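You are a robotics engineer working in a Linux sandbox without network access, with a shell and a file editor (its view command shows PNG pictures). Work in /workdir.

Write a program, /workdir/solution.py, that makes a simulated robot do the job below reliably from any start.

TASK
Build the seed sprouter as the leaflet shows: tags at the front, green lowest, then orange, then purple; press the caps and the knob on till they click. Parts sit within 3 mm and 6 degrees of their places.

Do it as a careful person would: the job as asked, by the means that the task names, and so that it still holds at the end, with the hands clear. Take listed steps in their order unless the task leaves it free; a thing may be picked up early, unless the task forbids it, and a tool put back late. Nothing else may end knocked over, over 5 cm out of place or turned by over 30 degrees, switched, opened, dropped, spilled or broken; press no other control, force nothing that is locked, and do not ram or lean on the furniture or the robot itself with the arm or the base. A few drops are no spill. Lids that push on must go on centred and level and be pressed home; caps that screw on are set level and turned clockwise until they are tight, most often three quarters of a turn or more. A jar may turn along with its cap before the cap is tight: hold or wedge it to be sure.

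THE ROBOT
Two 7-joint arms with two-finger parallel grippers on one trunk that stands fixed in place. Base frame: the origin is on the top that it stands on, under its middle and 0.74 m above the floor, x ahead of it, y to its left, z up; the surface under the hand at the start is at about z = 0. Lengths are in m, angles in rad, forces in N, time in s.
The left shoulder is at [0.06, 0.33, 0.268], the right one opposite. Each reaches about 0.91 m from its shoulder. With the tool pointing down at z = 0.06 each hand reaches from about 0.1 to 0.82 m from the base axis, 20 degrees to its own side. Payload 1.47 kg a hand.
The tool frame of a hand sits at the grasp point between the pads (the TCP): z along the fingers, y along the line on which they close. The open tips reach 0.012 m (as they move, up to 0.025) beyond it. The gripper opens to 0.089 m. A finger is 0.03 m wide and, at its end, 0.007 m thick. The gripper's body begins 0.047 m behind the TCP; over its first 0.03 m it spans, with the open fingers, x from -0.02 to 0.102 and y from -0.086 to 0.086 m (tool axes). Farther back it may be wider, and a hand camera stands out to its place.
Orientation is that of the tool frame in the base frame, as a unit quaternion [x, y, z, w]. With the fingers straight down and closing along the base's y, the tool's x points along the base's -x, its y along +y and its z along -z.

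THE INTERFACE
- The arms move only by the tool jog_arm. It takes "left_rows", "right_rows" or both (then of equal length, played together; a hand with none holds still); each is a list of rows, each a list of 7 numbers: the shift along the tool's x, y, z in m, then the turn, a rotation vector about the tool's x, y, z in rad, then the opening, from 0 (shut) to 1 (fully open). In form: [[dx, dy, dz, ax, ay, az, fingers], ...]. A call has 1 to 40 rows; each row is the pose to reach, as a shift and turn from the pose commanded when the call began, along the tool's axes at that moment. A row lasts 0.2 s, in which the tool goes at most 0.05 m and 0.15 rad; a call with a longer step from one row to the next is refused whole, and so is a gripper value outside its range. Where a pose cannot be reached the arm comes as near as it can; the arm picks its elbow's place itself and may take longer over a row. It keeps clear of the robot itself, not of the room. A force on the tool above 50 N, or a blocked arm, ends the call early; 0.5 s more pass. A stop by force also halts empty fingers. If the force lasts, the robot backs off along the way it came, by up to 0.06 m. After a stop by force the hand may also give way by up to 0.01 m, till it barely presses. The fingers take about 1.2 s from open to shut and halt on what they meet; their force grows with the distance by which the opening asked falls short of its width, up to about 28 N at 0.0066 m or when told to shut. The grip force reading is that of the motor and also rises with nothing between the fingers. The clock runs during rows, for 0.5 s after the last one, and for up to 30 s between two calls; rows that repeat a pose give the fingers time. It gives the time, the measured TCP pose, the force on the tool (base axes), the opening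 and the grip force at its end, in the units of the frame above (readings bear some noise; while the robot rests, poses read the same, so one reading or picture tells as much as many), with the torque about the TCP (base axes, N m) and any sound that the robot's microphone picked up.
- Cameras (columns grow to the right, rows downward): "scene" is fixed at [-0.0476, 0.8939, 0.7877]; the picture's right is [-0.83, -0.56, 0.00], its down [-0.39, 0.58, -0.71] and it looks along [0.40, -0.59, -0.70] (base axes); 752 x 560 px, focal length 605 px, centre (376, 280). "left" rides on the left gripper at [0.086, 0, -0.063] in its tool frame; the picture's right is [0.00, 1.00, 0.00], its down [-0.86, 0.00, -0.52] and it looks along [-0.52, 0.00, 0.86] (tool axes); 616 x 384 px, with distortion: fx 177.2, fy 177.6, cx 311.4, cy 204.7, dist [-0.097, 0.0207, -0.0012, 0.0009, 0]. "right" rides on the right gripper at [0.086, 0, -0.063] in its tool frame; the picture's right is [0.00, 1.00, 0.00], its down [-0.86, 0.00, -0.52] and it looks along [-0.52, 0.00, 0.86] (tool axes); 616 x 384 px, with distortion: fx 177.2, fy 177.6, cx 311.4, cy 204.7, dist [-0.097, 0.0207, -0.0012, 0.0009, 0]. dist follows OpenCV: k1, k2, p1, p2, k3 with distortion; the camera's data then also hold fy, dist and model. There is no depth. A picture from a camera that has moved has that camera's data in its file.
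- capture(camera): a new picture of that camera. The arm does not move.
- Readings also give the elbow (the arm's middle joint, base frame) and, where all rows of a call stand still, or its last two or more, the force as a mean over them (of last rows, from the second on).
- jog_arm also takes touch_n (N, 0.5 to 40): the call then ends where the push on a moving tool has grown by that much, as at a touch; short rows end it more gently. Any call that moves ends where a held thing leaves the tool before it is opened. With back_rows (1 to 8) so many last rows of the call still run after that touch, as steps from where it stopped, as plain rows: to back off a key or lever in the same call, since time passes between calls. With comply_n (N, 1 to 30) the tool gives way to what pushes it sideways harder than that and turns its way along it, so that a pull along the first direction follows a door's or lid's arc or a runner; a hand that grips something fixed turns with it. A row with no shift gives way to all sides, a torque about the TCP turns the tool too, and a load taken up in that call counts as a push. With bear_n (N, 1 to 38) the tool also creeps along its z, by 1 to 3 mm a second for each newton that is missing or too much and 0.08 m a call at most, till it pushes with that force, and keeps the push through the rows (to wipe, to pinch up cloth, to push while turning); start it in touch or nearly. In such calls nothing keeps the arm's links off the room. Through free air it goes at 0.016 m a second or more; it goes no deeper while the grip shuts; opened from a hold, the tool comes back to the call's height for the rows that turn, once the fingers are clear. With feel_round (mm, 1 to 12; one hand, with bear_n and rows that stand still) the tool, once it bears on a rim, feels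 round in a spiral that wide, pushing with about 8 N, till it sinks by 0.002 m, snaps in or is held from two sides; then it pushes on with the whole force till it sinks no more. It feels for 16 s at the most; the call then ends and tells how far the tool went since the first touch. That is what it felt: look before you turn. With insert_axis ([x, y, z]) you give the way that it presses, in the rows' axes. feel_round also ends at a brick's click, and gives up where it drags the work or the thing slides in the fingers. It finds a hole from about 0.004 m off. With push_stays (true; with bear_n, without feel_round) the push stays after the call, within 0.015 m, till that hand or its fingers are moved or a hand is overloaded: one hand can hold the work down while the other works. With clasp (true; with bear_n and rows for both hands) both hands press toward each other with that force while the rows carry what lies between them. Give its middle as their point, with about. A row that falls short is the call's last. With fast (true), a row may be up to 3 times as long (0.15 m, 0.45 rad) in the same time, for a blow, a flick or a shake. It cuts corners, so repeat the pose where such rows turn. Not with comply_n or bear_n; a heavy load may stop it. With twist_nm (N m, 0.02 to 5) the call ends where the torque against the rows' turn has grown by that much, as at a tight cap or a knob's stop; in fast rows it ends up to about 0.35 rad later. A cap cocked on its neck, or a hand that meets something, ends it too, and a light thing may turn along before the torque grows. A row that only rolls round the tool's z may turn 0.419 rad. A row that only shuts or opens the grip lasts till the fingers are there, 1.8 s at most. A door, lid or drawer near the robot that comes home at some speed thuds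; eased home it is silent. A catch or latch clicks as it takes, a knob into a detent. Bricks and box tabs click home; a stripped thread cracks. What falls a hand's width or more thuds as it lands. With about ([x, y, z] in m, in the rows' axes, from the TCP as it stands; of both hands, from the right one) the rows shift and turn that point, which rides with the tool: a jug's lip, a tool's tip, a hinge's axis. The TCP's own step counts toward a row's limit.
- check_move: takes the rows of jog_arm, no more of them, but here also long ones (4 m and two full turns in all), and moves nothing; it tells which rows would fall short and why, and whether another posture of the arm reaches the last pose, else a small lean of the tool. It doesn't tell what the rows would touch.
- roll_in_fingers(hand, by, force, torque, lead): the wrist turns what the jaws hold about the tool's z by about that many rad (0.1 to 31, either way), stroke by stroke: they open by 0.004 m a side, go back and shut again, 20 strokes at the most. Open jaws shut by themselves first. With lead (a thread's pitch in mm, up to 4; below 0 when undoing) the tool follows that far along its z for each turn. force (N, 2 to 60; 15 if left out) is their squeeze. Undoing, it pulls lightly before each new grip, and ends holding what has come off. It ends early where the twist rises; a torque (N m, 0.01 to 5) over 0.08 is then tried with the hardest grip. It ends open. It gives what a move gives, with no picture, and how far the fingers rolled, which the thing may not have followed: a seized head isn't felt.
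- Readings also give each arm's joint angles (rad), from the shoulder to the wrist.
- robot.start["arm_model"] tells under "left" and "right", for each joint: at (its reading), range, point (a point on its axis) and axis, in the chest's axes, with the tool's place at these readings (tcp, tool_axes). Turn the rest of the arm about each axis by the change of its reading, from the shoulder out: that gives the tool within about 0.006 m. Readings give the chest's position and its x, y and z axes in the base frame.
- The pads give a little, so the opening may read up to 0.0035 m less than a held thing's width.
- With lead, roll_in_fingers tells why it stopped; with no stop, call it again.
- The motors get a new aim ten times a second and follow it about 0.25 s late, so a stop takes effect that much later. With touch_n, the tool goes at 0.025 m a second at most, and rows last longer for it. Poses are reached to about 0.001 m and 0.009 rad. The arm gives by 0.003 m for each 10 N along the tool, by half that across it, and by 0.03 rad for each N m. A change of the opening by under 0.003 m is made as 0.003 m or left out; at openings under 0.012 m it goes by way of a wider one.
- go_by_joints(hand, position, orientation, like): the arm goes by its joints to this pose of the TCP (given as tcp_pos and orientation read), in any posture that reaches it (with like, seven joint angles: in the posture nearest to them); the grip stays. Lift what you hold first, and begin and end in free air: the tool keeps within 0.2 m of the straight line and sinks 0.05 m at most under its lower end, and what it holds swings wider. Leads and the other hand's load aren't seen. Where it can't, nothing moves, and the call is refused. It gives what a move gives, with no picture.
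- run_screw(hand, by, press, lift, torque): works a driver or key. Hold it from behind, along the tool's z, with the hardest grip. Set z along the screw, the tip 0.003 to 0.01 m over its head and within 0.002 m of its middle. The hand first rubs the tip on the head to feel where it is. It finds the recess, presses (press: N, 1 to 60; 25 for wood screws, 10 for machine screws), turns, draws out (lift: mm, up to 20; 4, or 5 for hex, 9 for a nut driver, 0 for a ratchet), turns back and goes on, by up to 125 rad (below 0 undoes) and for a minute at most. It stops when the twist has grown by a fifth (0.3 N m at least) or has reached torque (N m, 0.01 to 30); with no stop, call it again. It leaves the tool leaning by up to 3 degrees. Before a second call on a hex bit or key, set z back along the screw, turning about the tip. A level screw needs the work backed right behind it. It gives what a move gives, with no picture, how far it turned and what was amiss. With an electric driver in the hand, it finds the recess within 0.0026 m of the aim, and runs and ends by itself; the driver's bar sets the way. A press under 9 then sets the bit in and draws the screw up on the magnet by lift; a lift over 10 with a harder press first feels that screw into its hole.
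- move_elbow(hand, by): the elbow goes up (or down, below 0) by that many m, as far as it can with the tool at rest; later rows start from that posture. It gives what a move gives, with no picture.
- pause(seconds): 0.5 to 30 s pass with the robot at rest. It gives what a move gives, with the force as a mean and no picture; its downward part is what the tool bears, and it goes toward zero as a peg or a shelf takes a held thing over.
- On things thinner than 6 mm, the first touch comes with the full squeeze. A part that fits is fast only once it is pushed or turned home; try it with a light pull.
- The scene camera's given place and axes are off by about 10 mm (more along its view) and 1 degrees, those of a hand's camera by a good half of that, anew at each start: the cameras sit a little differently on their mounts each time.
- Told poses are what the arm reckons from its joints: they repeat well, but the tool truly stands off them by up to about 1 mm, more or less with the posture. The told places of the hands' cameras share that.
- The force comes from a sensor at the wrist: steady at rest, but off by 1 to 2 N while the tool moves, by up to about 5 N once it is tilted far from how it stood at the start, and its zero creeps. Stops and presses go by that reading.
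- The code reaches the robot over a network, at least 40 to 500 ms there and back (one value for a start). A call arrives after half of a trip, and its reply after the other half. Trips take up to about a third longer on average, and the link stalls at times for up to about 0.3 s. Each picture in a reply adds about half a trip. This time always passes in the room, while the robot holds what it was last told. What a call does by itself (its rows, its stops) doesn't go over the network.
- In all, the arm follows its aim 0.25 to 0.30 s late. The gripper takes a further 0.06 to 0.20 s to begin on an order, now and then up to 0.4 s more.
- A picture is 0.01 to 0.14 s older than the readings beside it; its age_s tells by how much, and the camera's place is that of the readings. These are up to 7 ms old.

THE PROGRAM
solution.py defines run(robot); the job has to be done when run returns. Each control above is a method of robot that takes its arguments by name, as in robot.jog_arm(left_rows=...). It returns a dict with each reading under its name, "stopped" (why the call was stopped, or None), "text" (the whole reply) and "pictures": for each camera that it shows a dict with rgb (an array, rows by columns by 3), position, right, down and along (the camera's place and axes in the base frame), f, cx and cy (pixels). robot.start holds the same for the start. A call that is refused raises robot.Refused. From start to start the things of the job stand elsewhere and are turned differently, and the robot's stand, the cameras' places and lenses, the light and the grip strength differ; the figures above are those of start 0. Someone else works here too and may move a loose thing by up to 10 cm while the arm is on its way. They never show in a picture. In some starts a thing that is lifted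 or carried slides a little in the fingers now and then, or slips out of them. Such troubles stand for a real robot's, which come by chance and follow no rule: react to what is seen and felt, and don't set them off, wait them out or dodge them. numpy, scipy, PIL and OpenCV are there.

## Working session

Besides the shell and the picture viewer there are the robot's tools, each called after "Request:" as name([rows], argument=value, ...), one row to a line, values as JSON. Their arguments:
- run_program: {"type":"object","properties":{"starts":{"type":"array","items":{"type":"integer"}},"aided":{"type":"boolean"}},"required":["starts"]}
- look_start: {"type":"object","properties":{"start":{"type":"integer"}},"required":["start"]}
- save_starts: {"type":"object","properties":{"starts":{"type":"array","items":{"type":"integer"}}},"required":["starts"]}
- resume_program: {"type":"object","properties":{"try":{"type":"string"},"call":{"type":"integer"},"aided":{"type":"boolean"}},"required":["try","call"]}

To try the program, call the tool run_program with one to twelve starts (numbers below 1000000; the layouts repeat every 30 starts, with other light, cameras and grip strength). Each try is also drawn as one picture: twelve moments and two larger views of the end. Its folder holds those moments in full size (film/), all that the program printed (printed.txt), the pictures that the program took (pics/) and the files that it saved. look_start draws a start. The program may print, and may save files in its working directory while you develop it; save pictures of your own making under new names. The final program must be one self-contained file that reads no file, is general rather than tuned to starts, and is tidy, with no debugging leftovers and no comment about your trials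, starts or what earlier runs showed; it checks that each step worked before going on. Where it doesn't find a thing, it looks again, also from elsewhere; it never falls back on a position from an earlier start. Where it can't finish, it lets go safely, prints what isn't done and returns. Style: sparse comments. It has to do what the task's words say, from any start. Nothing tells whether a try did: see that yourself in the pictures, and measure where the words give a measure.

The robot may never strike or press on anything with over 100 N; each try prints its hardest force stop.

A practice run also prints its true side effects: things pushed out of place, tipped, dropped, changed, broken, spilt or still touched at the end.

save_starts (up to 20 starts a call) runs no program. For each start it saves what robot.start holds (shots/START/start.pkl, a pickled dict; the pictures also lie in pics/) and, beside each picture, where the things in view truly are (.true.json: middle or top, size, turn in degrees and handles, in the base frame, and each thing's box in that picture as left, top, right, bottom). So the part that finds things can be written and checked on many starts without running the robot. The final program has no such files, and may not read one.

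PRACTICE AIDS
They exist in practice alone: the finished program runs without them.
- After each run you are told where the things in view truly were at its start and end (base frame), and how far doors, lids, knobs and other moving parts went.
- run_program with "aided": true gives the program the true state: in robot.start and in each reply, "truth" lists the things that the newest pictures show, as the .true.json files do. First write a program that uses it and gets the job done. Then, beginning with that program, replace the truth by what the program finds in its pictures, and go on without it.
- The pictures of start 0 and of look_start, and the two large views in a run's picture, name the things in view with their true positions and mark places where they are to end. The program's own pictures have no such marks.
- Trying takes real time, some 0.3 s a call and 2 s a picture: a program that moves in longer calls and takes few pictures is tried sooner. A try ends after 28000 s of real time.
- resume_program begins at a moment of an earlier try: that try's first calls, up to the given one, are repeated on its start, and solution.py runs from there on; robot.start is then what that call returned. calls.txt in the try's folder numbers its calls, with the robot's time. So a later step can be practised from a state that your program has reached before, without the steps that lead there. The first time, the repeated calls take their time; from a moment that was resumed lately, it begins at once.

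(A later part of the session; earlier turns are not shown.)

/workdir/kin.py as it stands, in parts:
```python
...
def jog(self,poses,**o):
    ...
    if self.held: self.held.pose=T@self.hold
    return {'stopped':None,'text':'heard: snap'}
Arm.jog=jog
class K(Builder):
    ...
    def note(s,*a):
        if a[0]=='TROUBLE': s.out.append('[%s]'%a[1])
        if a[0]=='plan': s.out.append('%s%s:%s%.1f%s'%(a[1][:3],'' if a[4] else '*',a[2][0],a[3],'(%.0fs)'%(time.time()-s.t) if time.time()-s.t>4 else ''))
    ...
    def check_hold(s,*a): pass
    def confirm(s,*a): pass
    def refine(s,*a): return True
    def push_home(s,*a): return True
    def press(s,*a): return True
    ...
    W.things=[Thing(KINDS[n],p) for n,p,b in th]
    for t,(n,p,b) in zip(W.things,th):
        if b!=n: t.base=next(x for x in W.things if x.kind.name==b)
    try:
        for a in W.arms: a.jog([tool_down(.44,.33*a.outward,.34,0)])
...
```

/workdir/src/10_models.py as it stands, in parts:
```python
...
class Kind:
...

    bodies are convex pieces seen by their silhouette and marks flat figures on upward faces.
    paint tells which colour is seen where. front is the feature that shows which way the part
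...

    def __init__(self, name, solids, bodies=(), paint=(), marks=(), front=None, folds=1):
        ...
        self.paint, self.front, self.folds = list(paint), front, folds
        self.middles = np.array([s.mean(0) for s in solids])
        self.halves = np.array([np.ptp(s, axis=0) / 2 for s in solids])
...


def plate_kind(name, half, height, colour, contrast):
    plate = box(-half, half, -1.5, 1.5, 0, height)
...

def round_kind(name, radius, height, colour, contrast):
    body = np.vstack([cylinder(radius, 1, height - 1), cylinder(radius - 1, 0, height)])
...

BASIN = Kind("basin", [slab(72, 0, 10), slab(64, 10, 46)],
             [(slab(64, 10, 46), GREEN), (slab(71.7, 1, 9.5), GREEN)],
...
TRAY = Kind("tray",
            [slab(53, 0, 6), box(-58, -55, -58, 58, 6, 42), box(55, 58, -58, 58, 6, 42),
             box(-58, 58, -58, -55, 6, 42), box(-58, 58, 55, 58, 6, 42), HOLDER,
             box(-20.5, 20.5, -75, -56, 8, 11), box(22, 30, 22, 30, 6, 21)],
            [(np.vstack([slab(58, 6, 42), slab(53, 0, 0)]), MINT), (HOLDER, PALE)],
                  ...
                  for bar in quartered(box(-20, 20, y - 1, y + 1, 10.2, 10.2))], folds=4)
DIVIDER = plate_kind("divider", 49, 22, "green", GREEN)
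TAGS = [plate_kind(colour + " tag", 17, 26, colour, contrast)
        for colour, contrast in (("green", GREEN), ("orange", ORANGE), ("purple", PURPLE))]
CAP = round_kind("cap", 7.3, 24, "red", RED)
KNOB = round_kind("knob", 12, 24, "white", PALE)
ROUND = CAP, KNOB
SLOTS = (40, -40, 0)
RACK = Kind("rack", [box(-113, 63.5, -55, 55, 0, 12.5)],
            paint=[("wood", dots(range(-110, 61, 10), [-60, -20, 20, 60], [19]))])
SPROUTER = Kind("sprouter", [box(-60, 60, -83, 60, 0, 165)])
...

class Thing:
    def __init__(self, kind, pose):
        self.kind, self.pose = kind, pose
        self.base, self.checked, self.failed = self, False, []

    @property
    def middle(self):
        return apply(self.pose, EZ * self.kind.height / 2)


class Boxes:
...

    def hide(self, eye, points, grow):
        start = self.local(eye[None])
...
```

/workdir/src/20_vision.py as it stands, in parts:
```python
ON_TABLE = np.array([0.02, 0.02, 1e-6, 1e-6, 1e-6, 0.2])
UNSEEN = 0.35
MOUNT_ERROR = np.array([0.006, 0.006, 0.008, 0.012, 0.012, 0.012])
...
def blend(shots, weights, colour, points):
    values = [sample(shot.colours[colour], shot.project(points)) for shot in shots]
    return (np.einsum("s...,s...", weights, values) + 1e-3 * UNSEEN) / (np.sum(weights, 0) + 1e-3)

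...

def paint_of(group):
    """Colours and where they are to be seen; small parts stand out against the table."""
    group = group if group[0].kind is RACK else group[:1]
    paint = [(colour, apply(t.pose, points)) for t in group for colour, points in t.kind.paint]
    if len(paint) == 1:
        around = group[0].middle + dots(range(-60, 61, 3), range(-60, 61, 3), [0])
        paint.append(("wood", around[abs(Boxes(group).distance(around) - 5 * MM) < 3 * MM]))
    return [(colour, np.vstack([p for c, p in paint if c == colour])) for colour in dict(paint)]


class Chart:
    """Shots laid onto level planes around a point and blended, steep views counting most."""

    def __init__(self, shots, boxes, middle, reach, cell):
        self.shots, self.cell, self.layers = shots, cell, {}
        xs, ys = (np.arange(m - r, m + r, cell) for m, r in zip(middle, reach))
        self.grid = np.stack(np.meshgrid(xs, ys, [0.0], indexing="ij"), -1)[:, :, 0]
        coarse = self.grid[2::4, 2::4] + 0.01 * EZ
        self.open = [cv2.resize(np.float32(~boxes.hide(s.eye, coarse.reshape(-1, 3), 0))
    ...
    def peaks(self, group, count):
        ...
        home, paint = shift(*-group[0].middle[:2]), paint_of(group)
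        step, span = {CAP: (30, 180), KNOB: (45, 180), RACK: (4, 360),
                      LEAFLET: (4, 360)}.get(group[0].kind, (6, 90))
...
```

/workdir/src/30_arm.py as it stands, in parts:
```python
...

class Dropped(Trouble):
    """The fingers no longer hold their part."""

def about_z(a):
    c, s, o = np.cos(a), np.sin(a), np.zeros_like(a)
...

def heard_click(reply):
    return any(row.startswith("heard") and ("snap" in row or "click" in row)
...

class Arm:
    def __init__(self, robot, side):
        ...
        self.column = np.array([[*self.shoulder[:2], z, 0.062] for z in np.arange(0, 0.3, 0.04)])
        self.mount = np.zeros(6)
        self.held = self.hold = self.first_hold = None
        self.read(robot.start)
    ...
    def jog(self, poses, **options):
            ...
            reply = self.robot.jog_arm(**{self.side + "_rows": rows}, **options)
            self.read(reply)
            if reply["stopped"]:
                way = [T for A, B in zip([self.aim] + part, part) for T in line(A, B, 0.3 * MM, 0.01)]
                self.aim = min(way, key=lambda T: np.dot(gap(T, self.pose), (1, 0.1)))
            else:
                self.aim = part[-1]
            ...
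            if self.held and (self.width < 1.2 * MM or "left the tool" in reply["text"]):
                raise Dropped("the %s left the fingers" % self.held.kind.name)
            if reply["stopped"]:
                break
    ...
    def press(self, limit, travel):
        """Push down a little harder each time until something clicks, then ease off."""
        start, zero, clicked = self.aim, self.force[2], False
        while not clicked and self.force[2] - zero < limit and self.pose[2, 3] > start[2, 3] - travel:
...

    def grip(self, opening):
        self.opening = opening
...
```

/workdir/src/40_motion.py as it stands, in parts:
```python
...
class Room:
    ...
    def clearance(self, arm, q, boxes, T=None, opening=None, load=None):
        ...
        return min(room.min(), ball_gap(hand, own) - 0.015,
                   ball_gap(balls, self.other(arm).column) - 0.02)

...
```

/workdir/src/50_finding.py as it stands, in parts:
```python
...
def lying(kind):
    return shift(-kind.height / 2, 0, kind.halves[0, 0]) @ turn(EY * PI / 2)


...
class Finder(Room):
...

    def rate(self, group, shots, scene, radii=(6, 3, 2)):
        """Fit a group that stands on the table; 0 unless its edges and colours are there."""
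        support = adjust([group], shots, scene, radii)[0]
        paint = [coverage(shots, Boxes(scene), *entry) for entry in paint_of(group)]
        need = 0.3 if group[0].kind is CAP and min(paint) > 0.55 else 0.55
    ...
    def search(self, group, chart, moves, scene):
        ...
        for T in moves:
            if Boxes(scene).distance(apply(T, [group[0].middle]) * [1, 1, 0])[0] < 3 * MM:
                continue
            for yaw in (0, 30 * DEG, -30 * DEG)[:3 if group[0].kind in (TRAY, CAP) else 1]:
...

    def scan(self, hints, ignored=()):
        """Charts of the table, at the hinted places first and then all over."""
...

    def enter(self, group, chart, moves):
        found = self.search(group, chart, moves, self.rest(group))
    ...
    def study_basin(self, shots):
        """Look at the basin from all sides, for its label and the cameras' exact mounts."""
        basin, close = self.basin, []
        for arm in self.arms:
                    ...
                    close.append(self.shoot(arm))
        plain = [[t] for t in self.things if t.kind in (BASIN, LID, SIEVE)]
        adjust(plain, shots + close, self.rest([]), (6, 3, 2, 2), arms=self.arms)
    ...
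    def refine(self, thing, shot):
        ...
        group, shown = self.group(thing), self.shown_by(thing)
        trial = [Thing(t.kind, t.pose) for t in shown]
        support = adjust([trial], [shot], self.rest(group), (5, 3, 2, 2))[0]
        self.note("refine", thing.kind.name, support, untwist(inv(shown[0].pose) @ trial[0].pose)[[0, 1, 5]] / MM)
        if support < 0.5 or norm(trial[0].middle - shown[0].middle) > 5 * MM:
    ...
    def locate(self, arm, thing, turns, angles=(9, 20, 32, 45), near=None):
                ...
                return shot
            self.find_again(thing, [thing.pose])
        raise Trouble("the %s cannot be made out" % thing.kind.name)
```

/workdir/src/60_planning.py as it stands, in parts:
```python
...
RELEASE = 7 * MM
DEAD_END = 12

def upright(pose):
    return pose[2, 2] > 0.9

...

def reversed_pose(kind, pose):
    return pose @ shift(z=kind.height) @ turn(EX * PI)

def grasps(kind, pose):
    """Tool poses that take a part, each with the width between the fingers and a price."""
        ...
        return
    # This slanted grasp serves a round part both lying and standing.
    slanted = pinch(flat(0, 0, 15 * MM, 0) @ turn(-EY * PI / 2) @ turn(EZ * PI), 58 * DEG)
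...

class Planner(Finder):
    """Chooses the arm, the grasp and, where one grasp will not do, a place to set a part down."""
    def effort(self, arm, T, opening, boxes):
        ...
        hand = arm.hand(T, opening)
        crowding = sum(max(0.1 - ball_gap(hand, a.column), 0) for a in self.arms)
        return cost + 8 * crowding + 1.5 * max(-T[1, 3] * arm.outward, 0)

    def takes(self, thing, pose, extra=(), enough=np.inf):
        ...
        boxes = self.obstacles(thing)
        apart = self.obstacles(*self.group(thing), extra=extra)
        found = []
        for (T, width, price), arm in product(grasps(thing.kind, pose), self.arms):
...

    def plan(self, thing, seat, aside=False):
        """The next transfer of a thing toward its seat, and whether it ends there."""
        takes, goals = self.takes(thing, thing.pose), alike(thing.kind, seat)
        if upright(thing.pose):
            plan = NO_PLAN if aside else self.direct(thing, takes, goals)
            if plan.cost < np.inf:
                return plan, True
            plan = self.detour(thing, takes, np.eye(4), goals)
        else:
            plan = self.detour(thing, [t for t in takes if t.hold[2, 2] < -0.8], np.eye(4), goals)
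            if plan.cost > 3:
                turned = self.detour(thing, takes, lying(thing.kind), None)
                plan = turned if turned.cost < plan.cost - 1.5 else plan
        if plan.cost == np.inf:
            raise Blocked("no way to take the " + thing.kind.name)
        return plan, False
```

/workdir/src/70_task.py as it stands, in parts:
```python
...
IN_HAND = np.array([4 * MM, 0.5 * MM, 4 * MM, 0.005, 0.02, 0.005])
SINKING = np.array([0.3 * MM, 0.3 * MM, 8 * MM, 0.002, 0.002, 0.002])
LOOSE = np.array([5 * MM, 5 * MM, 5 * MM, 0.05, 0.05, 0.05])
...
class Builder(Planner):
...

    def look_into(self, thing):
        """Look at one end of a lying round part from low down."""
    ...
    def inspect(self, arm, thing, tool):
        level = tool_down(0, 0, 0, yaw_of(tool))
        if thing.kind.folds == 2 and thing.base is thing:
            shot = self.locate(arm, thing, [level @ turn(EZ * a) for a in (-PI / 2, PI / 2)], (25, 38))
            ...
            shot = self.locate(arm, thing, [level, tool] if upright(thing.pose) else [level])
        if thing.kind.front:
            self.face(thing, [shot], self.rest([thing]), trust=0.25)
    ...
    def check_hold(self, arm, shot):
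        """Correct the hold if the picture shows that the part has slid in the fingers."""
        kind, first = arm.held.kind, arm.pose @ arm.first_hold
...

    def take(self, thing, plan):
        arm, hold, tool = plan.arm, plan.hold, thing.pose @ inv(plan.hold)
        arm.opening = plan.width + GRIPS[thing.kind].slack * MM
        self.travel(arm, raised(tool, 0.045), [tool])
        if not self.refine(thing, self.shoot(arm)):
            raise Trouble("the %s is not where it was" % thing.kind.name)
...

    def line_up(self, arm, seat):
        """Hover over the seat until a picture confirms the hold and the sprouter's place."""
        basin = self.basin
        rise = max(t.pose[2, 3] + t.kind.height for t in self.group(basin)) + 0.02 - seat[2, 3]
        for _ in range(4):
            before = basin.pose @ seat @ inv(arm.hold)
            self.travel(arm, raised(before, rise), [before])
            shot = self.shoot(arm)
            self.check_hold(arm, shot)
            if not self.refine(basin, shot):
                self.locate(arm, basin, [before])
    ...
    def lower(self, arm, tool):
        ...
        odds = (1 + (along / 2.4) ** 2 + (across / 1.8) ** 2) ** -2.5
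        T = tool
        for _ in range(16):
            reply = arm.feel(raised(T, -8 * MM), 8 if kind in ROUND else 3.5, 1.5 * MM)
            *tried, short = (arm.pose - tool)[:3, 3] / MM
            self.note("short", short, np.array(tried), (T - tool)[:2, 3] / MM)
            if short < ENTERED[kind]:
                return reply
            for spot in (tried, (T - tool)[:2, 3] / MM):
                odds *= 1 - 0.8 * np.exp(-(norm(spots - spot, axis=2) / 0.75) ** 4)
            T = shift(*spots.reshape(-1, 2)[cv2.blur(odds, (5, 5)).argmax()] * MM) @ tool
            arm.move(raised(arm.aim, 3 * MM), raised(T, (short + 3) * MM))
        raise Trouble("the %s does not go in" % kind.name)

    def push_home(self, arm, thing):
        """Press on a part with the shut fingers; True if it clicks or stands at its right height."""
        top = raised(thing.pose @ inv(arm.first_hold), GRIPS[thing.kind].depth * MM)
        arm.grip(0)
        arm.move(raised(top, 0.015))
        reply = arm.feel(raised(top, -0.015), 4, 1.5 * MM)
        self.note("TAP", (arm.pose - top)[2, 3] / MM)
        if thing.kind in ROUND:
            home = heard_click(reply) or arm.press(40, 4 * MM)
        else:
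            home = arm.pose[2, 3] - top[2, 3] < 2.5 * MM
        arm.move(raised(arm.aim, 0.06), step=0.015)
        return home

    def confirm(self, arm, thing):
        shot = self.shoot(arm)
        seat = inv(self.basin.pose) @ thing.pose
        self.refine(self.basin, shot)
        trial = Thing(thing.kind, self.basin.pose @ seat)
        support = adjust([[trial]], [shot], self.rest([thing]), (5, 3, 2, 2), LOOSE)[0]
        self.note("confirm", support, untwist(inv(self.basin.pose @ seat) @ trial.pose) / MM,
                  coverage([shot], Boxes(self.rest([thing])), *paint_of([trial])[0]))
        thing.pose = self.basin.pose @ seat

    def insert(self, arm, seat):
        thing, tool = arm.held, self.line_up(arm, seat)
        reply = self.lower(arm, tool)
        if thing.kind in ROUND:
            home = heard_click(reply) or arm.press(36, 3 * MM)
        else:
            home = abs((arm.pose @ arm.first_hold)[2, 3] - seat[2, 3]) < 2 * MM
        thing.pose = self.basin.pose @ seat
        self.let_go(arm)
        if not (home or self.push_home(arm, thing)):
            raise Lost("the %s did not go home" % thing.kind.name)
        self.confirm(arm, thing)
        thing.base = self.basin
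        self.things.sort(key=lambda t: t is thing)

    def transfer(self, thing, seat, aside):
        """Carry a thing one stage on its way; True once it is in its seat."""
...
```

View /workdir/v/a.png

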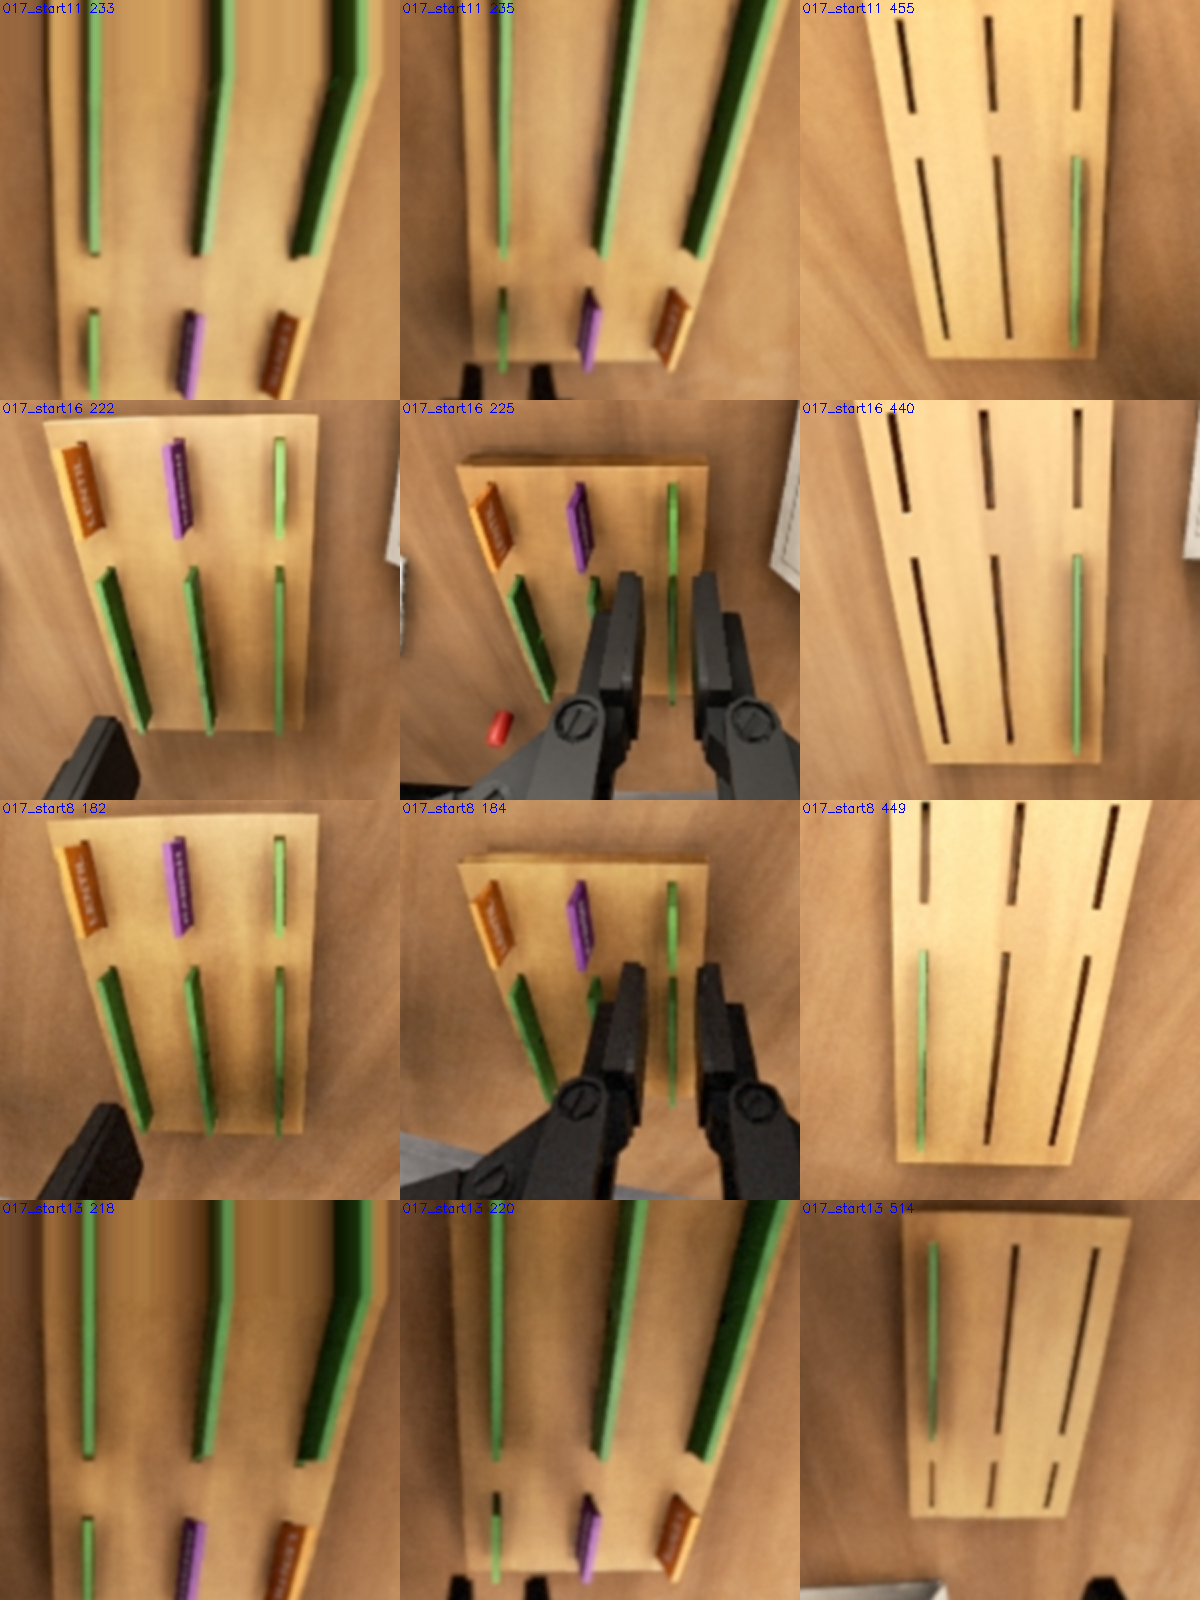

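```bash
cd /workdir && cp -r src src_017 && cat > t.py <<'E'
from ed import sub
sub('src/10_models.py',
('    bodies are convex pieces','        self.middles'),'''    solids are boxes that fill it. bodies are convex pieces seen by their silhouette and marks
    flat figures on upward faces. paint tells which colour is seen where. front is the feature
    that shows which way it faces: its colour, points on it, points beside it and its normal.
    blank is where a plate lacks its colour. folds is the symmetry about z.
    """

    def __init__(self, name, solids, bodies=(), paint=(), marks=(), front=None, blank=None,
                 folds=1):
        self.name, self.bodies, self.marks = name, list(bodies), list(marks)
        self.paint, self.front, self.blank, self.folds = list(paint), front, blank, folds
''',
('def plate_kind','def round_kind'),'''def walls(inner, outer, z0, z1):
    return [wall for a, b in ((inner, outer), (-outer, -inner))
            for wall in (box(a, b, -outer, outer, z0, z1), box(-outer, outer, a, b, z0, z1))]


def plate_kind(name, half, height, colour, contrast, blank):
    plate = box(-half, half, -1.5, 1.5, 0, height)
    paint = [(colour, dots(range(2 - half, half - 1, 3), [0], [height - 3]))]
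    return Kind(name, [plate], [(plate, contrast)], paint, blank=blank, folds=2)


''',
'[slab(72, 0, 10), slab(64, 10, 46)],','[slab(72, 0, 10), *walls(55, 64, 10, 46)],',
('            [slab(53, 0, 6), box(-58','             box(-20.5, 20.5, -75'),'            [slab(53, 0, 6), *walls(55, 58, 6, 42), HOLDER,\n',
('DIVIDER = plate','        for colour, contrast in (('),'''DIVIDER = plate_kind("divider", 49, 22, "green", GREEN, dots([-1, 0, 1], [0], range(2, 9)))
TAGS = [plate_kind(colour + " tag", 17, 26, colour, contrast,
                   dots(range(-12, 13), [0], range(16, 22)))
''',
'ROUND = CAP, KNOB\n','ROUND = CAP, KNOB\nPLATES = DIVIDER, *TAGS\nLARGE = TRAY, SIEVE, LID\n',
('class Thing:','    @property'),'''class Thing:
    """A part in the room; base is the thing that carries it, or itself."""

    def __init__(self, kind, pose, fallen=False):
        self.kind, self.pose, self.base = kind, pose, self
        self.fallen, self.astray, self.checked = fallen, False, False
        self.failed, self.guesses = [], []

''',
'    def hide(self','''    def floor(self, points):
        """Height of the highest broad solid under or over each point."""
        over = (abs(self.local(points)) < self.halves + 2 * MM)[..., :2].all(2)
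        tops = inv(self.frames)[:, 2, 3:] + self.halves[..., 2]
        return (tops * over * (self.halves[..., :2].min(2) > 0.03)).max(0, initial=0.0)

    def hide(self''')
sub('src/20_vision.py',
'''    values = [sample(shot.colours[colour], shot.project(points)) for shot in shots]
''','''    maps = [1 - s.colours[colour[4:]] if colour.startswith("not ") else s.colours[colour]
            for s in shots]
    values = [sample(m, shot.project(points)) for m, shot in zip(maps, shots)]
''',
('def paint_of','class Chart'),'''def paint_of(group):
    """Colours and where they are to be seen; small parts stand out against what they lie on."""
    first = group[0]
    group = group if first.kind is RACK else [first]
    paint = [(colour, apply(t.pose, points)) for t in group for colour, points in t.kind.paint]
    if len(paint) == 1 and first.kind is not RACK:
        colour, points = paint[0]
        around = first.middle + dots(range(-60, 61, 3), range(-60, 61, 3), [0])
        around = around[abs(Boxes(group).distance(around) - 5 * MM) < 3 * MM]
        paint += [(colour, 2 * first.middle - points),
                  ("not " + colour if first.fallen else "wood", around)]
    return [(colour, np.vstack([p for c, p in paint if c == colour])) for colour in dict(paint)]


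''',
('    """Shots laid onto level','        coarse = '),'''    """Shots laid over the table and the supports on it and blended, steep views counting most."""

    def __init__(self, shots, boxes, middle, reach, cell, supports=()):
        self.shots, self.cell, self.layers = shots, cell, {}
        xs, ys = (np.arange(m - r, m + r, cell) for m, r in zip(middle, reach))
        self.grid = np.stack(np.meshgrid(xs, ys, [0.0], indexing="ij"), -1)[:, :, 0]
        self.grid[..., 2] = Boxes(supports).floor(self.grid.reshape(-1, 3)).reshape(len(xs), -1)
''',
('        step, span = {CAP','        turns = '),'''        step, span = {CAP: (30, 180), KNOB: (45, 180), RACK: (4, 360), LEAFLET: (4, 360),
                      **dict.fromkeys(PLATES, (6, 180))}.get(group[0].kind, (6, 90))
''')
sub('src/30_arm.py',
('class Dropped','def about_z'),'',
('def heard_click','class Arm'),'''def backed(T, distance):
    """A tool pose drawn back as nearly upward as the gap between its fingers allows."""
    up = EZ - T[:3, 1] * T[2, 1]
    return shift(*up * distance / norm(up)) @ T


''',
'        self.mount = np.zeros(6)\n','        self.stand = np.vstack([self.column, [*self.shoulder, 0.115]])\n        self.mount, self.clicked = np.zeros(6), False\n',
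'''            self.read(reply)
            if reply["stopped"]:
                way''','''            self.read(reply)
            self.clicked |= any(row.startswith("heard") and ("snap" in row or "click" in row)
                                for row in reply["text"].splitlines())
            if reply["stopped"]:
                way''',
'''                raise Dropped("the %s left the fingers" % self.held.kind.name)
''','''                thing, self.held = self.held, None
                thing.astray = True
                raise Trouble("the %s left the fingers" % thing.kind.name)
''',
('        start, zero, clicked =','    def grip'),'''        lowest, zero = self.aim[2, 3] - travel, self.force[2]
        for _ in range(20):
            if self.clicked or self.force[2] - zero > limit or self.pose[2, 3] < lowest:
                break
            if self.jog([raised(self.aim, -1.5 * MM)] * 2)["stopped"]:
                break
            self.note("press", self.force, (self.pose[2, 3] - lowest) / MM)
        self.jog([raised(self.aim, self.pose[2, 3] - self.aim[2, 3])])

''')
sub('src/40_motion.py','self.other(arm).column) - 0.02','self.other(arm).stand) - 0.02')
sub('src/50_finding.py',
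'    return shift(-kind.height / 2, 0, kind.halves[0, 0]) @ turn(EY * PI / 2)\n',
'''    return shift(0, -kind.height / 2, kind.halves[0, 1]) @ turn(-EX * PI / 2)


def reversed_pose(kind, pose):
    return pose @ shift(z=kind.height) @ turn(EY * PI)


def alike(kind, pose):
    folds = min(kind.folds, 12)
    return [pose @ turn(EZ * 2 * PI * k / folds) for k in range(folds)]


def y_down(kind, pose):
    return min(alike(kind, pose), key=lambda T: round(T[2, 1], 2))
''',
'            if Boxes(scene).distance(apply(T, [group[0].middle]) * [1, 1, 0])[0] < 3 * MM:\n',
'            if Boxes(scene).distance(apply(T, [group[0].middle]) * [1, 1, 0])[0] < 3 * MM:\n',
('    def scan(self','    def enter('),'''    def scan(self, hints, ignored=(), supports=()):
        """Charts of the table, at the hinted places first and then all over."""
        for place in [*hints, *SCAN]:
            shot = self.overlook(*place)
            if shot:
                yield Chart([shot], Boxes(self.rest(ignored)), place, (0.33, 0.33), 3 * MM, supports)

    def circle(self, arm, point, yaw, heights):
        """Close pictures of a point from those of its four sides that the arm gets to."""
        views = [self.viewpoint(arm, point, [tool_down(0, 0, 0, yaw + k * PI / 2)], heights, (33, 24))
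                 for k in range(4)]
        shots = []
        for T in sorted([T for T in views if T is not None],
                        key=lambda T: -arm.posture(T)[0][6] * np.sign(arm.q[6])):
            with suppress(Blocked):
                self.travel(arm, T)
                shots.append(self.shoot(arm))
        return shots

    def fit_freely(self, kind, guess, shots, scene):
        """The pose near guess that suits a part best which may lean on something, and its merit."""
        about = shift(*Thing(kind, guess).middle)
        best, pose = 0, guess
        for tilt, way in [(0, 0), *product((0.25, 0.55, 0.9), np.arange(8) * PI / 4)]:
            T = about @ turn(tilt * np.array([np.cos(way), np.sin(way), 0])) @ inv(about) @ guess
            sunk = apply(guess, kind.corners)[:, 2].min() - apply(T, kind.corners)[:, 2].min()
            trial = Thing(kind, raised(T, sunk), fallen=True)
            adjust([[trial]], shots, scene, (14, 9, 6, 4), ANY_WAY)
            if kind.front:
                self.face(trial, shots, scene)
            merit = self.rate([trial], shots, scene, (3, 2, 2), ANY_WAY)
            points = apply(trial.pose, kind.points * 0.9)
            if merit > best and min(Boxes(scene).distance(points).min(), points[:, 2].min()) > -7 * MM:
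                best, pose = merit, trial.pose
        return best, pose

    def examine(self, thing, guess):
        """Check from several sides whether and how a part lies at about that pose."""
        level, scene = Thing(thing.kind, guess, fallen=True), self.rest([thing])
        arm = min(self.arms, key=lambda arm: abs(norm(arm.shoulder - level.middle) - 0.48))
        arm.opening, near = FULL_OPENING, 0.2 if thing.kind in LARGE else 0.16
        shots = self.circle(arm, level.middle, 0, (near, near + 0.05, near + 0.1))
        if not shots:
            return False
        if thing.kind.front:
            adjust([[level]], shots, scene, (10, 5))
            self.face(level, shots, scene)
        plain = self.rate([level], shots, scene, (8, 4, 2, 2))
        merit, pose = self.fit_freely(thing.kind, guess, shots, scene)
        self.note("EXAMINE", len(shots), plain, merit, np.r_[pose[:3, 3] / MM, pose[2, 2]])
        if plain or merit:
            thing.pose = y_down(thing.kind, pose if merit > 1.12 * plain else level.pose)
        return bool(plain or merit)

    def find_part(self, thing):
        """Search for a single part, which may have toppled or come to lie on something."""
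        kind, scene, seen = thing.kind, self.rest([thing]), []
        small = kind not in LARGE
        supports = [t for t in scene if small and t.kind in (BASIN, RACK, *LARGE)]
        shapes = [Thing(kind, T, fallen=True) for T in [np.eye(4), lying(kind)][:1 + small]]
        self.note("FELL", thing.pose[:3, 3] / MM)
        thing.fallen, thing.astray, thing.checked = True, True, False
        thing.pose = shift(*thing.middle[:2])
        for chart in self.scan([thing.middle[:2]], [thing], supports):
            poses = thing.guesses + [T @ s.pose for s in shapes for T in chart.peaks([s], 8)]
            trials = [Thing(kind, T, fallen=True) for T in poses
                      if cv2.pointPolygonTest(self.table, tuple(T[:2, 3]), True) > -0.03]
            looks = [np.prod([coverage(chart.shots, Boxes(scene), *p) for p in paint_of([t])])
                     * adjust([[Thing(kind, t.pose)]], chart.shots, scene, (4, 2, 2))[0]
                     for t in trials]
            self.note("looks", *[(round(float(v), 2), (t.middle / MM).round().tolist()) for v, t in sorted(zip(looks, trials), key=lambda e: -e[0])[:4]])
            for k in np.argsort(looks)[:-4:-1]:
                pose = trials[k].pose
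                if looks[k] > 0.06 and all(np.dot(gap(pose, T), (1, 0.02)) > 0.015 for T in seen):
                    seen.append(pose)
                    if self.examine(thing, pose):
                        thing.astray = False
                        return
        raise Lost("the %s is nowhere to be seen" % kind.name)

    def find_again(self, thing):
        """Search the table for a thing, together with what it stands in."""
        if thing.base.kind not in (BASIN, RACK):
            return self.find_part(thing)
        group, shown = self.group(thing), self.shown_by(thing)
        trial = [Thing(t.kind, t.pose) for t in shown]
        for chart in self.scan([thing.middle[:2]], group):
            if self.search(trial, chart, chart.peaks(trial, 6), self.rest(group)):
                return move_group(group, trial[0].pose @ inv(shown[0].pose))
        raise Lost("the %s is nowhere to be seen" % thing.base.kind.name)

''',
('        basin, close = self.basin, []','        plain = [[t] for'),'''        basin = self.basin
        close = [shot for arm in self.arms
                 for shot in self.circle(arm, basin.middle, yaw_of(basin.pose), (0.19, 0.24, 0.3))]
''',
('    def rate(self','        paint = [coverage'),'''    def rate(self, group, shots, scene, radii=(6, 3, 2), freedom=ON_TABLE):
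        """Fit a group to the shots; 0 unless its edges and colours are there."""
        support = adjust([group], shots, scene, radii, freedom)[0]
''',
'''        support = adjust([trial], [shot], self.rest(group), (5, 3, 2, 2))[0]
''','''        freedom = (EDGE_ON, thing.pose) if thing.kind in PLATES and thing.pose[2, 2] > 0.99 else ()
        support = adjust([trial], [shot], self.rest(group), (5, 3, 2, 2), *freedom)[0]
''',
'''            trial = [Thing(t.kind, t.pose) for t in shown]
            seen =''','''            trial = [Thing(t.kind, t.pose, t.fallen) for t in shown]
            seen =''',
'self.find_again(thing, [thing.pose])','self.find_again(thing)')
sub('src/20_vision.py','UNSEEN = 0.35','''EDGE_ON = np.array([2e-5, 0.02, 1e-6, 1e-6, 1e-6, 0.2])
ANY_WAY = np.array([0.02, 0.02, 0.02, 0.2, 0.2, 0.2])
UNSEEN = 0.35''')
sub('src/60_planning.py',
'    return pose[2, 2] > 0.9','    return pose[2, 2] > 0.6',
('def reversed_pose','def grasps'),'',
('    # This slanted grasp','class Planner'),'''    half_width, half_depth, half_height = kind.halves[0]
    # This slanted grasp serves a part both lying and standing.
    frame = flat(0, 15 * MM - half_height, max(half_depth, 6.4 * MM), -PI / 2)
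    slanted = inv(lying(kind)) @ pinch(frame, 58 * DEG)
    on_its_head = upright(reversed_pose(kind, pose))
    if 2 * half_width < FULL_OPENING:
        for T in alike(kind, reversed_pose(kind, pose)) if on_its_head else [pose]:
            yield T @ slanted, 2 * half_width, 0
    if on_its_head:
        return
    aside = HANDOVER if kind is DIVIDER else 9 * MM
    variants = [(tilt, 3.5 * MM * tilt) for tilt in TILTS] + [(0, aside), (0, -aside)]
    for (tilt, x), quarter in product(variants, range(4)):
        width = 2 * (half_width if quarter % 2 else half_height)
        z = max(half_depth - 5 * MM, 0.7 * MM) + 6.5 * MM * abs(np.sin(tilt))
        frame = pose @ inv(lying(kind)) @ flat(0, 0, z, quarter * PI / 2) @ shift(x)
        if width < FULL_OPENING:
            price = 2 * abs(tilt) + (kind in ROUND) * (60 * abs(x) + 1 - quarter % 2)
            yield pinch(frame, tilt), width, price


''',
'DEAD_END = 12','HANDOVER = 28 * MM\nDEAD_END = 12',
'''        crowding = sum(max(0.1 - ball_gap(hand, a.column), 0) for a in self.arms)
''','''        crowding = sum(max(0.1 - ball_gap(hand, balls), 0)
                       for balls in (arm.column, self.other(arm).stand))
''',
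'''        apart = self.obstacles(*self.group(thing), extra=extra)
''','''        points = apply(pose, thing.kind.points)
        touching = [t for t in self.things if Boxes([t]).distance(points).min() < 4 * MM]
        apart = self.obstacles(*self.group(thing), *touching, extra=extra)
''',
('    def plan(self',None),'''    def plan(self, thing, seat, aside=False):
        """The next transfer of a thing toward its seat, and whether it ends there."""
        kind, takes, goals = thing.kind, self.takes(thing, thing.pose), alike(thing.kind, seat)
        if upright(thing.pose):
            plan = NO_PLAN if aside or thing.pose[2, 2] < 0.9999 else self.direct(thing, takes, goals)
            if plan.cost < np.inf:
                return plan, True
            plan = self.detour(thing, takes, np.eye(4), goals)
        else:
            if kind is DIVIDER:
                ends = [t for t in takes if abs(t.hold[0, 3]) > HANDOVER / 2]
                plan = self.direct(thing, ends, MEETINGS)
            else:
                plan = self.detour(thing, [t for t in takes if t.hold[2, 2] < -0.8], np.eye(4), goals)
            if plan.cost > 3:
                turned = self.detour(thing, takes, lying(kind), None)
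                plan = turned if turned.cost < plan.cost - 1.5 else plan
        if plan.cost == np.inf:
            raise Blocked("no way to take the " + kind.name)
        return plan, False
''',
'DEAD_END = 12','''MEETINGS = [T for side in (1, -1)
            for T in alike(DIVIDER, shift(0.36, 0, 0.24) @ turn(EX * side * PI / 4))]
DEAD_END = 12''')
sub('src/70_task.py',
('SINKING = ','LOOSE'),'',
'    def look_into(','''    def find_top(self, thing, shot):
        """Turn a lying plate so that its lettering or notch is where the picture has it."""
        kind = thing.kind
        thing.pose = min((thing.pose, reversed_pose(kind, thing.pose)), key=lambda T: np.mean(
            sample(shot.image, shot.project(apply(T, kind.blank)[None])) @ kind.bodies[0][1]))

    def look_into(''',
('        if thing.kind.folds == 2 and','        if thing.kind.front'),'''        if thing.kind in PLATES and upright(thing.pose):
            sides = [level @ turn(EZ * a) for a in (-PI / 2, PI / 2)]
            shot = self.locate(arm, thing, sides, (25, 38), 0.17)
        else:
            shot = self.locate(arm, thing, [level, tool] if upright(thing.pose) else [level])
        if thing.kind in PLATES and thing.pose[2, 2] < 0.99:
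            self.find_top(thing, shot)
''',
('        """Correct the hold if','    def take('),'''        """Correct the hold if the picture shows that a large part has slid in the fingers."""
        first, frame = arm.pose @ arm.first_hold, arm.pose @ shift(z=0.018)
        trials = [Thing(arm.held.kind, raised(first, -z * MM)) for z in (0, 5, 10, 15)]
        support = [adjust([[t]], [shot], [], (5, 3, 2), IN_HAND, frame)[0] for t in trials]
        best = np.argmax([s - 10 * abs(first - t.pose)[2, 3] for s, t in zip(support, trials)])
        slide = untwist(inv(frame) @ trials[best].pose @ inv(first) @ frame)
        self.note("hold", support[best], slide[[0, 2, 4]] / MM)
        if support[best] > 0.5:
            arm.held.pose = frame @ twist(slide * IN_PLANE) @ inv(frame) @ first
            arm.hold = inv(arm.pose) @ arm.held.pose

    def close_on(self, arm, thing, width):
        arm.grip(0)
        if not max(width - 3.5 * MM, 1.5 * MM) < arm.width < width + 1.5 * MM:
            raise Trouble("the fingers missed the " + thing.kind.name)

''',
'LOOSE = ','IN_PLANE = np.array([1, 0, 1, 0, 1, 0])\nLOOSE = ',
('        self.travel(arm, raised(tool, 0.045), [tool])\n        if not self.refine','    def line_up'),'''        self.travel(arm, backed(tool, 0.045), [tool])
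        if not self.refine(thing, self.shoot(arm)):
            raise Trouble("the %s is not where it was" % thing.kind.name)
        tool = thing.pose @ inv(hold)
        arm.move(backed(tool, 0.03))
        if arm.feel(tool, 6, 4 * MM)["stopped"] and gap(arm.pose, tool)[0] > 3 * MM:
            raise Trouble("the fingers met something above the " + thing.kind.name)
        if thing.kind in PLATES and not upright(thing.pose):
            arm.feel(backed(tool, -4 * MM), 2, 0.5 * MM)
        self.close_on(arm, thing, plan.width)
        arm.hold = arm.first_hold = twist(untwist(inv(arm.pose) @ tool) * IN_PLANE) @ hold
        arm.held = thing.base = thing
        thing.guesses = [thing.pose]
        arm.move(raised(tool, 0.008), step=0.003)
        arm.move(raised(tool, 0.06), step=0.015)

    def let_go(self, arm):
        arm.held = None
        arm.grip(min(arm.width + RELEASE, FULL_OPENING))
        arm.move(backed(arm.aim, 0.02), backed(arm.aim, 0.07), step=0.015)

    def set_down(self, arm, goal):
        thing, tool = arm.held, goal @ inv(arm.hold)
        self.travel(arm, raised(tool, 0.045), [tool])
        arm.move(raised(tool, 0.025))
        arm.feel(raised(tool, -8 * MM), 5 if thing.kind is DIVIDER else 2, 1.5 * MM)
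        self.note("down", (arm.pose - tool)[2, 3] / MM)
        thing.pose = y_down(thing.kind, goal)
        self.let_go(arm)

    def hand_over(self, arm, goal):
        """Hold a plate out by its edges, for the other hand to take by its faces."""
        thing, other, tool = arm.held, self.other(arm), goal @ inv(arm.hold)
        x, grip = -np.sign(inv(arm.hold)[0, 3]) * HANDOVER, GRIPS[thing.kind]
        other.opening = (grip.width + grip.slack) * MM
        z = thing.kind.height - grip.depth * MM
        catch = min((pinch(goal @ flat(x, 0, z, yaw), 0) for yaw in (0, PI)),
                    key=lambda T: self.effort(other, T, other.opening, self.obstacles()))
        self.travel(arm, backed(tool, 0.12))
        self.travel(other, backed(catch, 0.12))
        arm.move(tool, step=0.02)
        other.move(backed(catch, 0.03), step=0.02)
        other.feel(catch, 4, 3 * MM)
        self.close_on(other, thing, grip.width * MM)
        other.held = thing
        other.hold = other.first_hold = inv(catch) @ goal
        self.let_go(arm)
        other.move(backed(catch, 0.07), step=0.02)

''',
'            self.check_hold(arm, shot)\n','            if arm.held.kind in LARGE:\n                self.check_hold(arm, shot)\n',
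('            reply = arm.feel(raised(T, -8','            for spot in (tried'),'''            arm.feel(raised(T, -8 * MM), 8 if kind in ROUND else 3.5, 1.5 * MM)
            *tried, short = (arm.pose - tool)[:3, 3] / MM
            self.note("short", short, np.array(tried), (T - tool)[:2, 3] / MM)
            if short < -6:
                raise Trouble("the %s meets no seat" % kind.name)
            if short < ENTERED[kind] or arm.clicked:
                return
''',
'raised(arm.aim, 3 * MM), raised(T, (short + 3) * MM))','raised(arm.aim, clear), raised(T, short * MM + clear), step=0.008)',
'        T = tool\n','        T, clear = tool, (8 if kind in LARGE else 13) * MM\n',
('    def push_home',None),'''    def push_home(self, arm, thing):
        """Press on a part with the shut fingers; returns how far above its seat it then stands."""
        top = raised(thing.pose @ inv(arm.first_hold), GRIPS[thing.kind].depth * MM)
        arm.grip(0)
        arm.move(raised(top, 0.02))
        arm.feel(raised(top, -0.012), 4, 1.5 * MM)
        self.note("TAP", (arm.pose - top)[2, 3] / MM)
        if thing.kind in ROUND:
            arm.press(42, 4 * MM)
        high = arm.pose[2, 3] - top[2, 3]
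        arm.move(raised(arm.aim, 0.06), step=0.015)
        return high

    def looks_seated(self, arm, thing):
        shot, seat = self.shoot(arm), inv(self.basin.pose) @ thing.pose
        self.refine(self.basin, shot)
        thing.pose = self.basin.pose @ seat
        trial = Thing(thing.kind, thing.pose)
        support = adjust([[trial]], [shot], self.rest([thing]), (5, 3, 2, 2), LOOSE)[0]
        self.note("confirm", support, untwist(inv(thing.pose) @ trial.pose) / MM)
        return support > 0.6 and gap(thing.pose, trial.pose)[0] < 3 * MM

    def insert(self, arm, seat):
        thing, tool = arm.held, self.line_up(arm, seat)
        pose = self.basin.pose @ seat
        thing.guesses, arm.clicked = [pose, raised(pose, 8 * MM)], False
        self.lower(arm, tool)
        if thing.kind in ROUND:
            arm.press(36, 3 * MM)
        high = (arm.pose @ arm.first_hold - pose)[2, 3]
        thing.pose = pose
        with suppress(Blocked):
            self.let_go(arm)
        if not (arm.clicked if thing.kind in ROUND
                else abs(high) < 2 * MM and self.looks_seated(arm, thing)):
            thing.astray = True
            if abs(self.push_home(arm, thing)) > 2.5 * MM and not arm.clicked:
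                raise Trouble("the %s did not go home" % thing.kind.name)
            if thing.kind in ROUND and not arm.clicked:
                print("The %s is pressed down, but no click was heard." % thing.kind.name)
        thing.base, thing.astray = self.basin, False
        self.things.sort(key=lambda t: t is thing)

    def transfer(self, thing, seat, aside):
        """Carry a thing one stage on its way to its seat."""
        if thing.astray or thing.fallen and len(thing.failed) % 3 == 2:
            self.find_part(thing)
        if thing.kind in ROUND and not upright(thing.pose) and not thing.checked:
            self.look_into(thing)
        plan, last = self.plan(thing, self.basin.pose @ seat, aside)
        self.note("plan", thing.kind.name, plan.arm.side, plan.cost, last, plan.goal[:3, 3])
        before, tool = thing.pose, thing.pose @ inv(plan.hold)
        thing.failed.append((plan.arm, tool))
        self.inspect(plan.arm, thing, tool)
        distance, angle = gap(before, thing.pose)
        self.note("seen", distance / MM, angle)
        if distance > 6 * MM or angle > 0.15:
            thing.failed.pop()
            return
        self.take(thing, plan)
        if last:
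            self.insert(plan.arm, inv(self.basin.pose) @ plan.goal)
        elif any(plan.goal is T for T in MEETINGS):
            self.hand_over(plan.arm, plan.goal)
        else:
            self.set_down(plan.arm, plan.goal)
        thing.failed = []

    def unload(self, arm, seat):
        """Set the held part down on a free spot."""
        thing, takes = arm.held, [Plan(0, arm, arm.hold, arm.width, None)]
        plan = self.detour(thing, takes, np.eye(4), alike(thing.kind, self.basin.pose @ seat))
        if plan.goal is None:
            plan = self.detour(thing, takes, lying(thing.kind), None)
        if plan.goal is None:
            raise Blocked("no place to set the %s down" % thing.kind.name)
        self.set_down(arm, plan.goal)

    def clear_hands(self, seat):
        """Put down what is still held, if need be right where it is, and draw back."""
        for arm in self.arms:
            if arm.held:
                with suppress(Trouble):
                    arm.move(raised(arm.aim, 0.04), step=0.01)
                    self.unload(arm, seat)
            if arm.held:
                arm.held.astray = True
                with suppress(Trouble):
                    arm.feel(raised(arm.aim, -arm.aim[2, 3]), 2, 3 * MM)
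            if arm.held or self.clearance(arm, arm.q, self.obstacles()) < 0.01:
                with suppress(Trouble):
                    self.let_go(arm)

    def attempt(self, thing, seat, aside=False):
        """Try a transfer, ending with empty hands; True once the thing is in its seat."""
        try:
            self.transfer(thing, seat, aside)
        except Lost:
            raise
        except Trouble as trouble:
            self.note("TROUBLE", trouble)
        finally:
            self.clear_hands(seat)
        return thing.base is self.basin

    def lay_out(self):
        """Stand the caps up, and get them and the knob out of the growing sprouter's way."""
        grown, seats = [Thing(SPROUTER, self.basin.pose)], dict(steps())
        for thing in [t for t in self.things if t.kind in ROUND]:
            for _ in range(8):
                takes = self.takes(thing, thing.pose, grown, 12) if upright(thing.pose) else []
                if takes and takes[0].cost < 1.3 and not thing.astray and thing.pose[2, 3] < MM:
                    break
                self.attempt(thing, seats[thing.kind], aside=True)

    def fetch(self, kind, seat):
        loose = [t for t in self.things if t.kind is kind and t.base is not self.basin]
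        loose.sort(key=lambda t: norm(t.middle - self.basin.middle) - upright(t.pose))
        if not any(self.attempt(thing, seat) for thing in (3 * loose)[:3] for _ in range(10)):
            raise Trouble("the %s could not be brought to its seat" % kind.name)

    def park(self):
        for arm in sorted(self.arms, key=lambda arm: -arm.pose[1, 3] * arm.outward):
            with suppress(Trouble):
                self.travel(arm, tool_down(0.38, 0.45 * arm.outward, 0.34, 0))

    def build(self):
        todo = list(steps())
        try:
            self.survey()
            self.lay_out()
            while todo:
                self.fetch(*todo[0])
                del todo[0]
            print("The sprouter is built.")
        except (Trouble, self.robot.Refused) as trouble:
            self.note("STOPPED", trouble)
            print("Stopped: %s. Not done: %s." % (trouble, ", ".join(k.name for k, _ in todo)))
        self.park()


def run(robot):
    Builder(robot).build()
''')
sub('kin.py',"    return {'stopped':None,'text':'heard: snap'}","    self.clicked=True\n    return {'stopped':None,'text':''}",
"    def confirm(s,*a): pass\n","    def looks_seated(s,*a): return True\n    def lower(s,arm,T): arm.jog([T])\n    def find_top(s,*a): pass\n","def push_home(s,*a): return True","def push_home(s,*a): return 0",
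"        if a[0]=='TROUBLE':","        if a[0] in('TROUBLE','STOPPED'):",
"    for t,(n,p,b) in zip(W.things,th):\n","    for t,(n,p,b) in zip(W.things,th):\n        if n=='cap': t.pose=y_down(CAP,p)\n")
E
python3 t.py && ./build.sh dev_log.py && (timeout 560 python3 kin.py 0 1 2 3 4 5 6 7 8 9 > /tmp/k1 2>&1 & timeout 560 python3 kin.py 10 11 12 13 14 15 16 19 29 > /tmp/k2 2>&1; wait; cat /tmp/k1 /tmp/k2 | grep -v "is built" | sed 's/ [a-z]*:[lr]0\.[0-9]//g' | cut -c1-420)
```

```text
0 609s cap*:r1.6 cap*:r0.6 cap*:l1.8 cap*:r0.7 cap*:r0.9
1 603s cap*:l1.1 cap*:l0.9 cap*:l1.0 cap*:l1.1 cap*:l0.9 cap*:l0.6 tra:l1.5
2 572s cap*:l2.1 cap*:l1.4 cap*:l0.6 cap*:r1.6
3 654s cap*:l1.0(4s) cap*:l0.9 cap*:l0.8(5s) cap*:l0.8 cap*:l0.9 cap*:l1.0
4 609s kno*:r0.2 cap*:l1.4 cap*:r0.9 cap*:l0.9 cap*:l1.3(4s) cap*:l1.3 sie:r1.6
5 630s cap*:l1.8 cap*:l0.9 cap*:l2.2 cap*:l1.1 cap*:l0.7 cap*:l0.7
6 590s cap*:r1.2 cap*:r1.0 cap*:r0.9 cap*:r1.0 cap*:l0.8 cap*:l0.8 tra:l1.8
7 584s cap*:l1.3 cap*:l0.9 cap*:r1.0 cap*:l1.1 cap*:r0.9
8 609s cap*:r1.6 cap*:r1.0(5s) cap*:r1.2 cap*:l2.4 cap*:l1.2
9 668s cap*:l4.8 cap*:r1.3 cap*:r1.4 cap*:r1.1 cap*:r1.0 cap*:r1.0
10 531s cap*:r2.4 cap*:r1.2 cap*:l1.4 cap*:l1.6
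11 659s kno*:l2.1 cap*:r1.4 cap*:r0.8 cap*:r1.7 cap*:r0.5 cap*:l1.2 cap*:r1.6
12 582s cap*:r1.2 cap*:r1.1 cap*:l1.6 cap*:r1.8(4s) cap*:r1.0
13 616s cap*:r2.0 cap*:r0.9 cap*:l1.1 cap*:r0.9 cap*:l2.5 cap*:l1.0
14 580s kno*:r1.7 cap*:l1.5 cap*:l1.9 cap*:l0.7 cap*:l0.8
15 583s cap*:l1.6 cap*:l0.8 cap*:l2.9 cap*:l0.8 cap*:l1.1 cap*:l1.1
16 602s cap*:r1.2 cap*:r1.1 cap*:l1.5(5s) cap*:l1.4 cap*:r3.0 cap*:r1.3
19 643s cap*:l1.4(6s) cap*:l0.3 cap*:l2.9(7s) cap*:l1.0 cap*:l1.5(5s) cap*:l1.3 div:r2.8 [no clear way for the right arm] div:l3.1 div:r2.8 sie:l1.5 div:r2.7
29 609s cap*:r1.5 cap*:r1.1 cap*:l0.5 cap*:l0.7 cap*:r1.2 tra:l1.7 sie:r3.8 lid:r2.6
```

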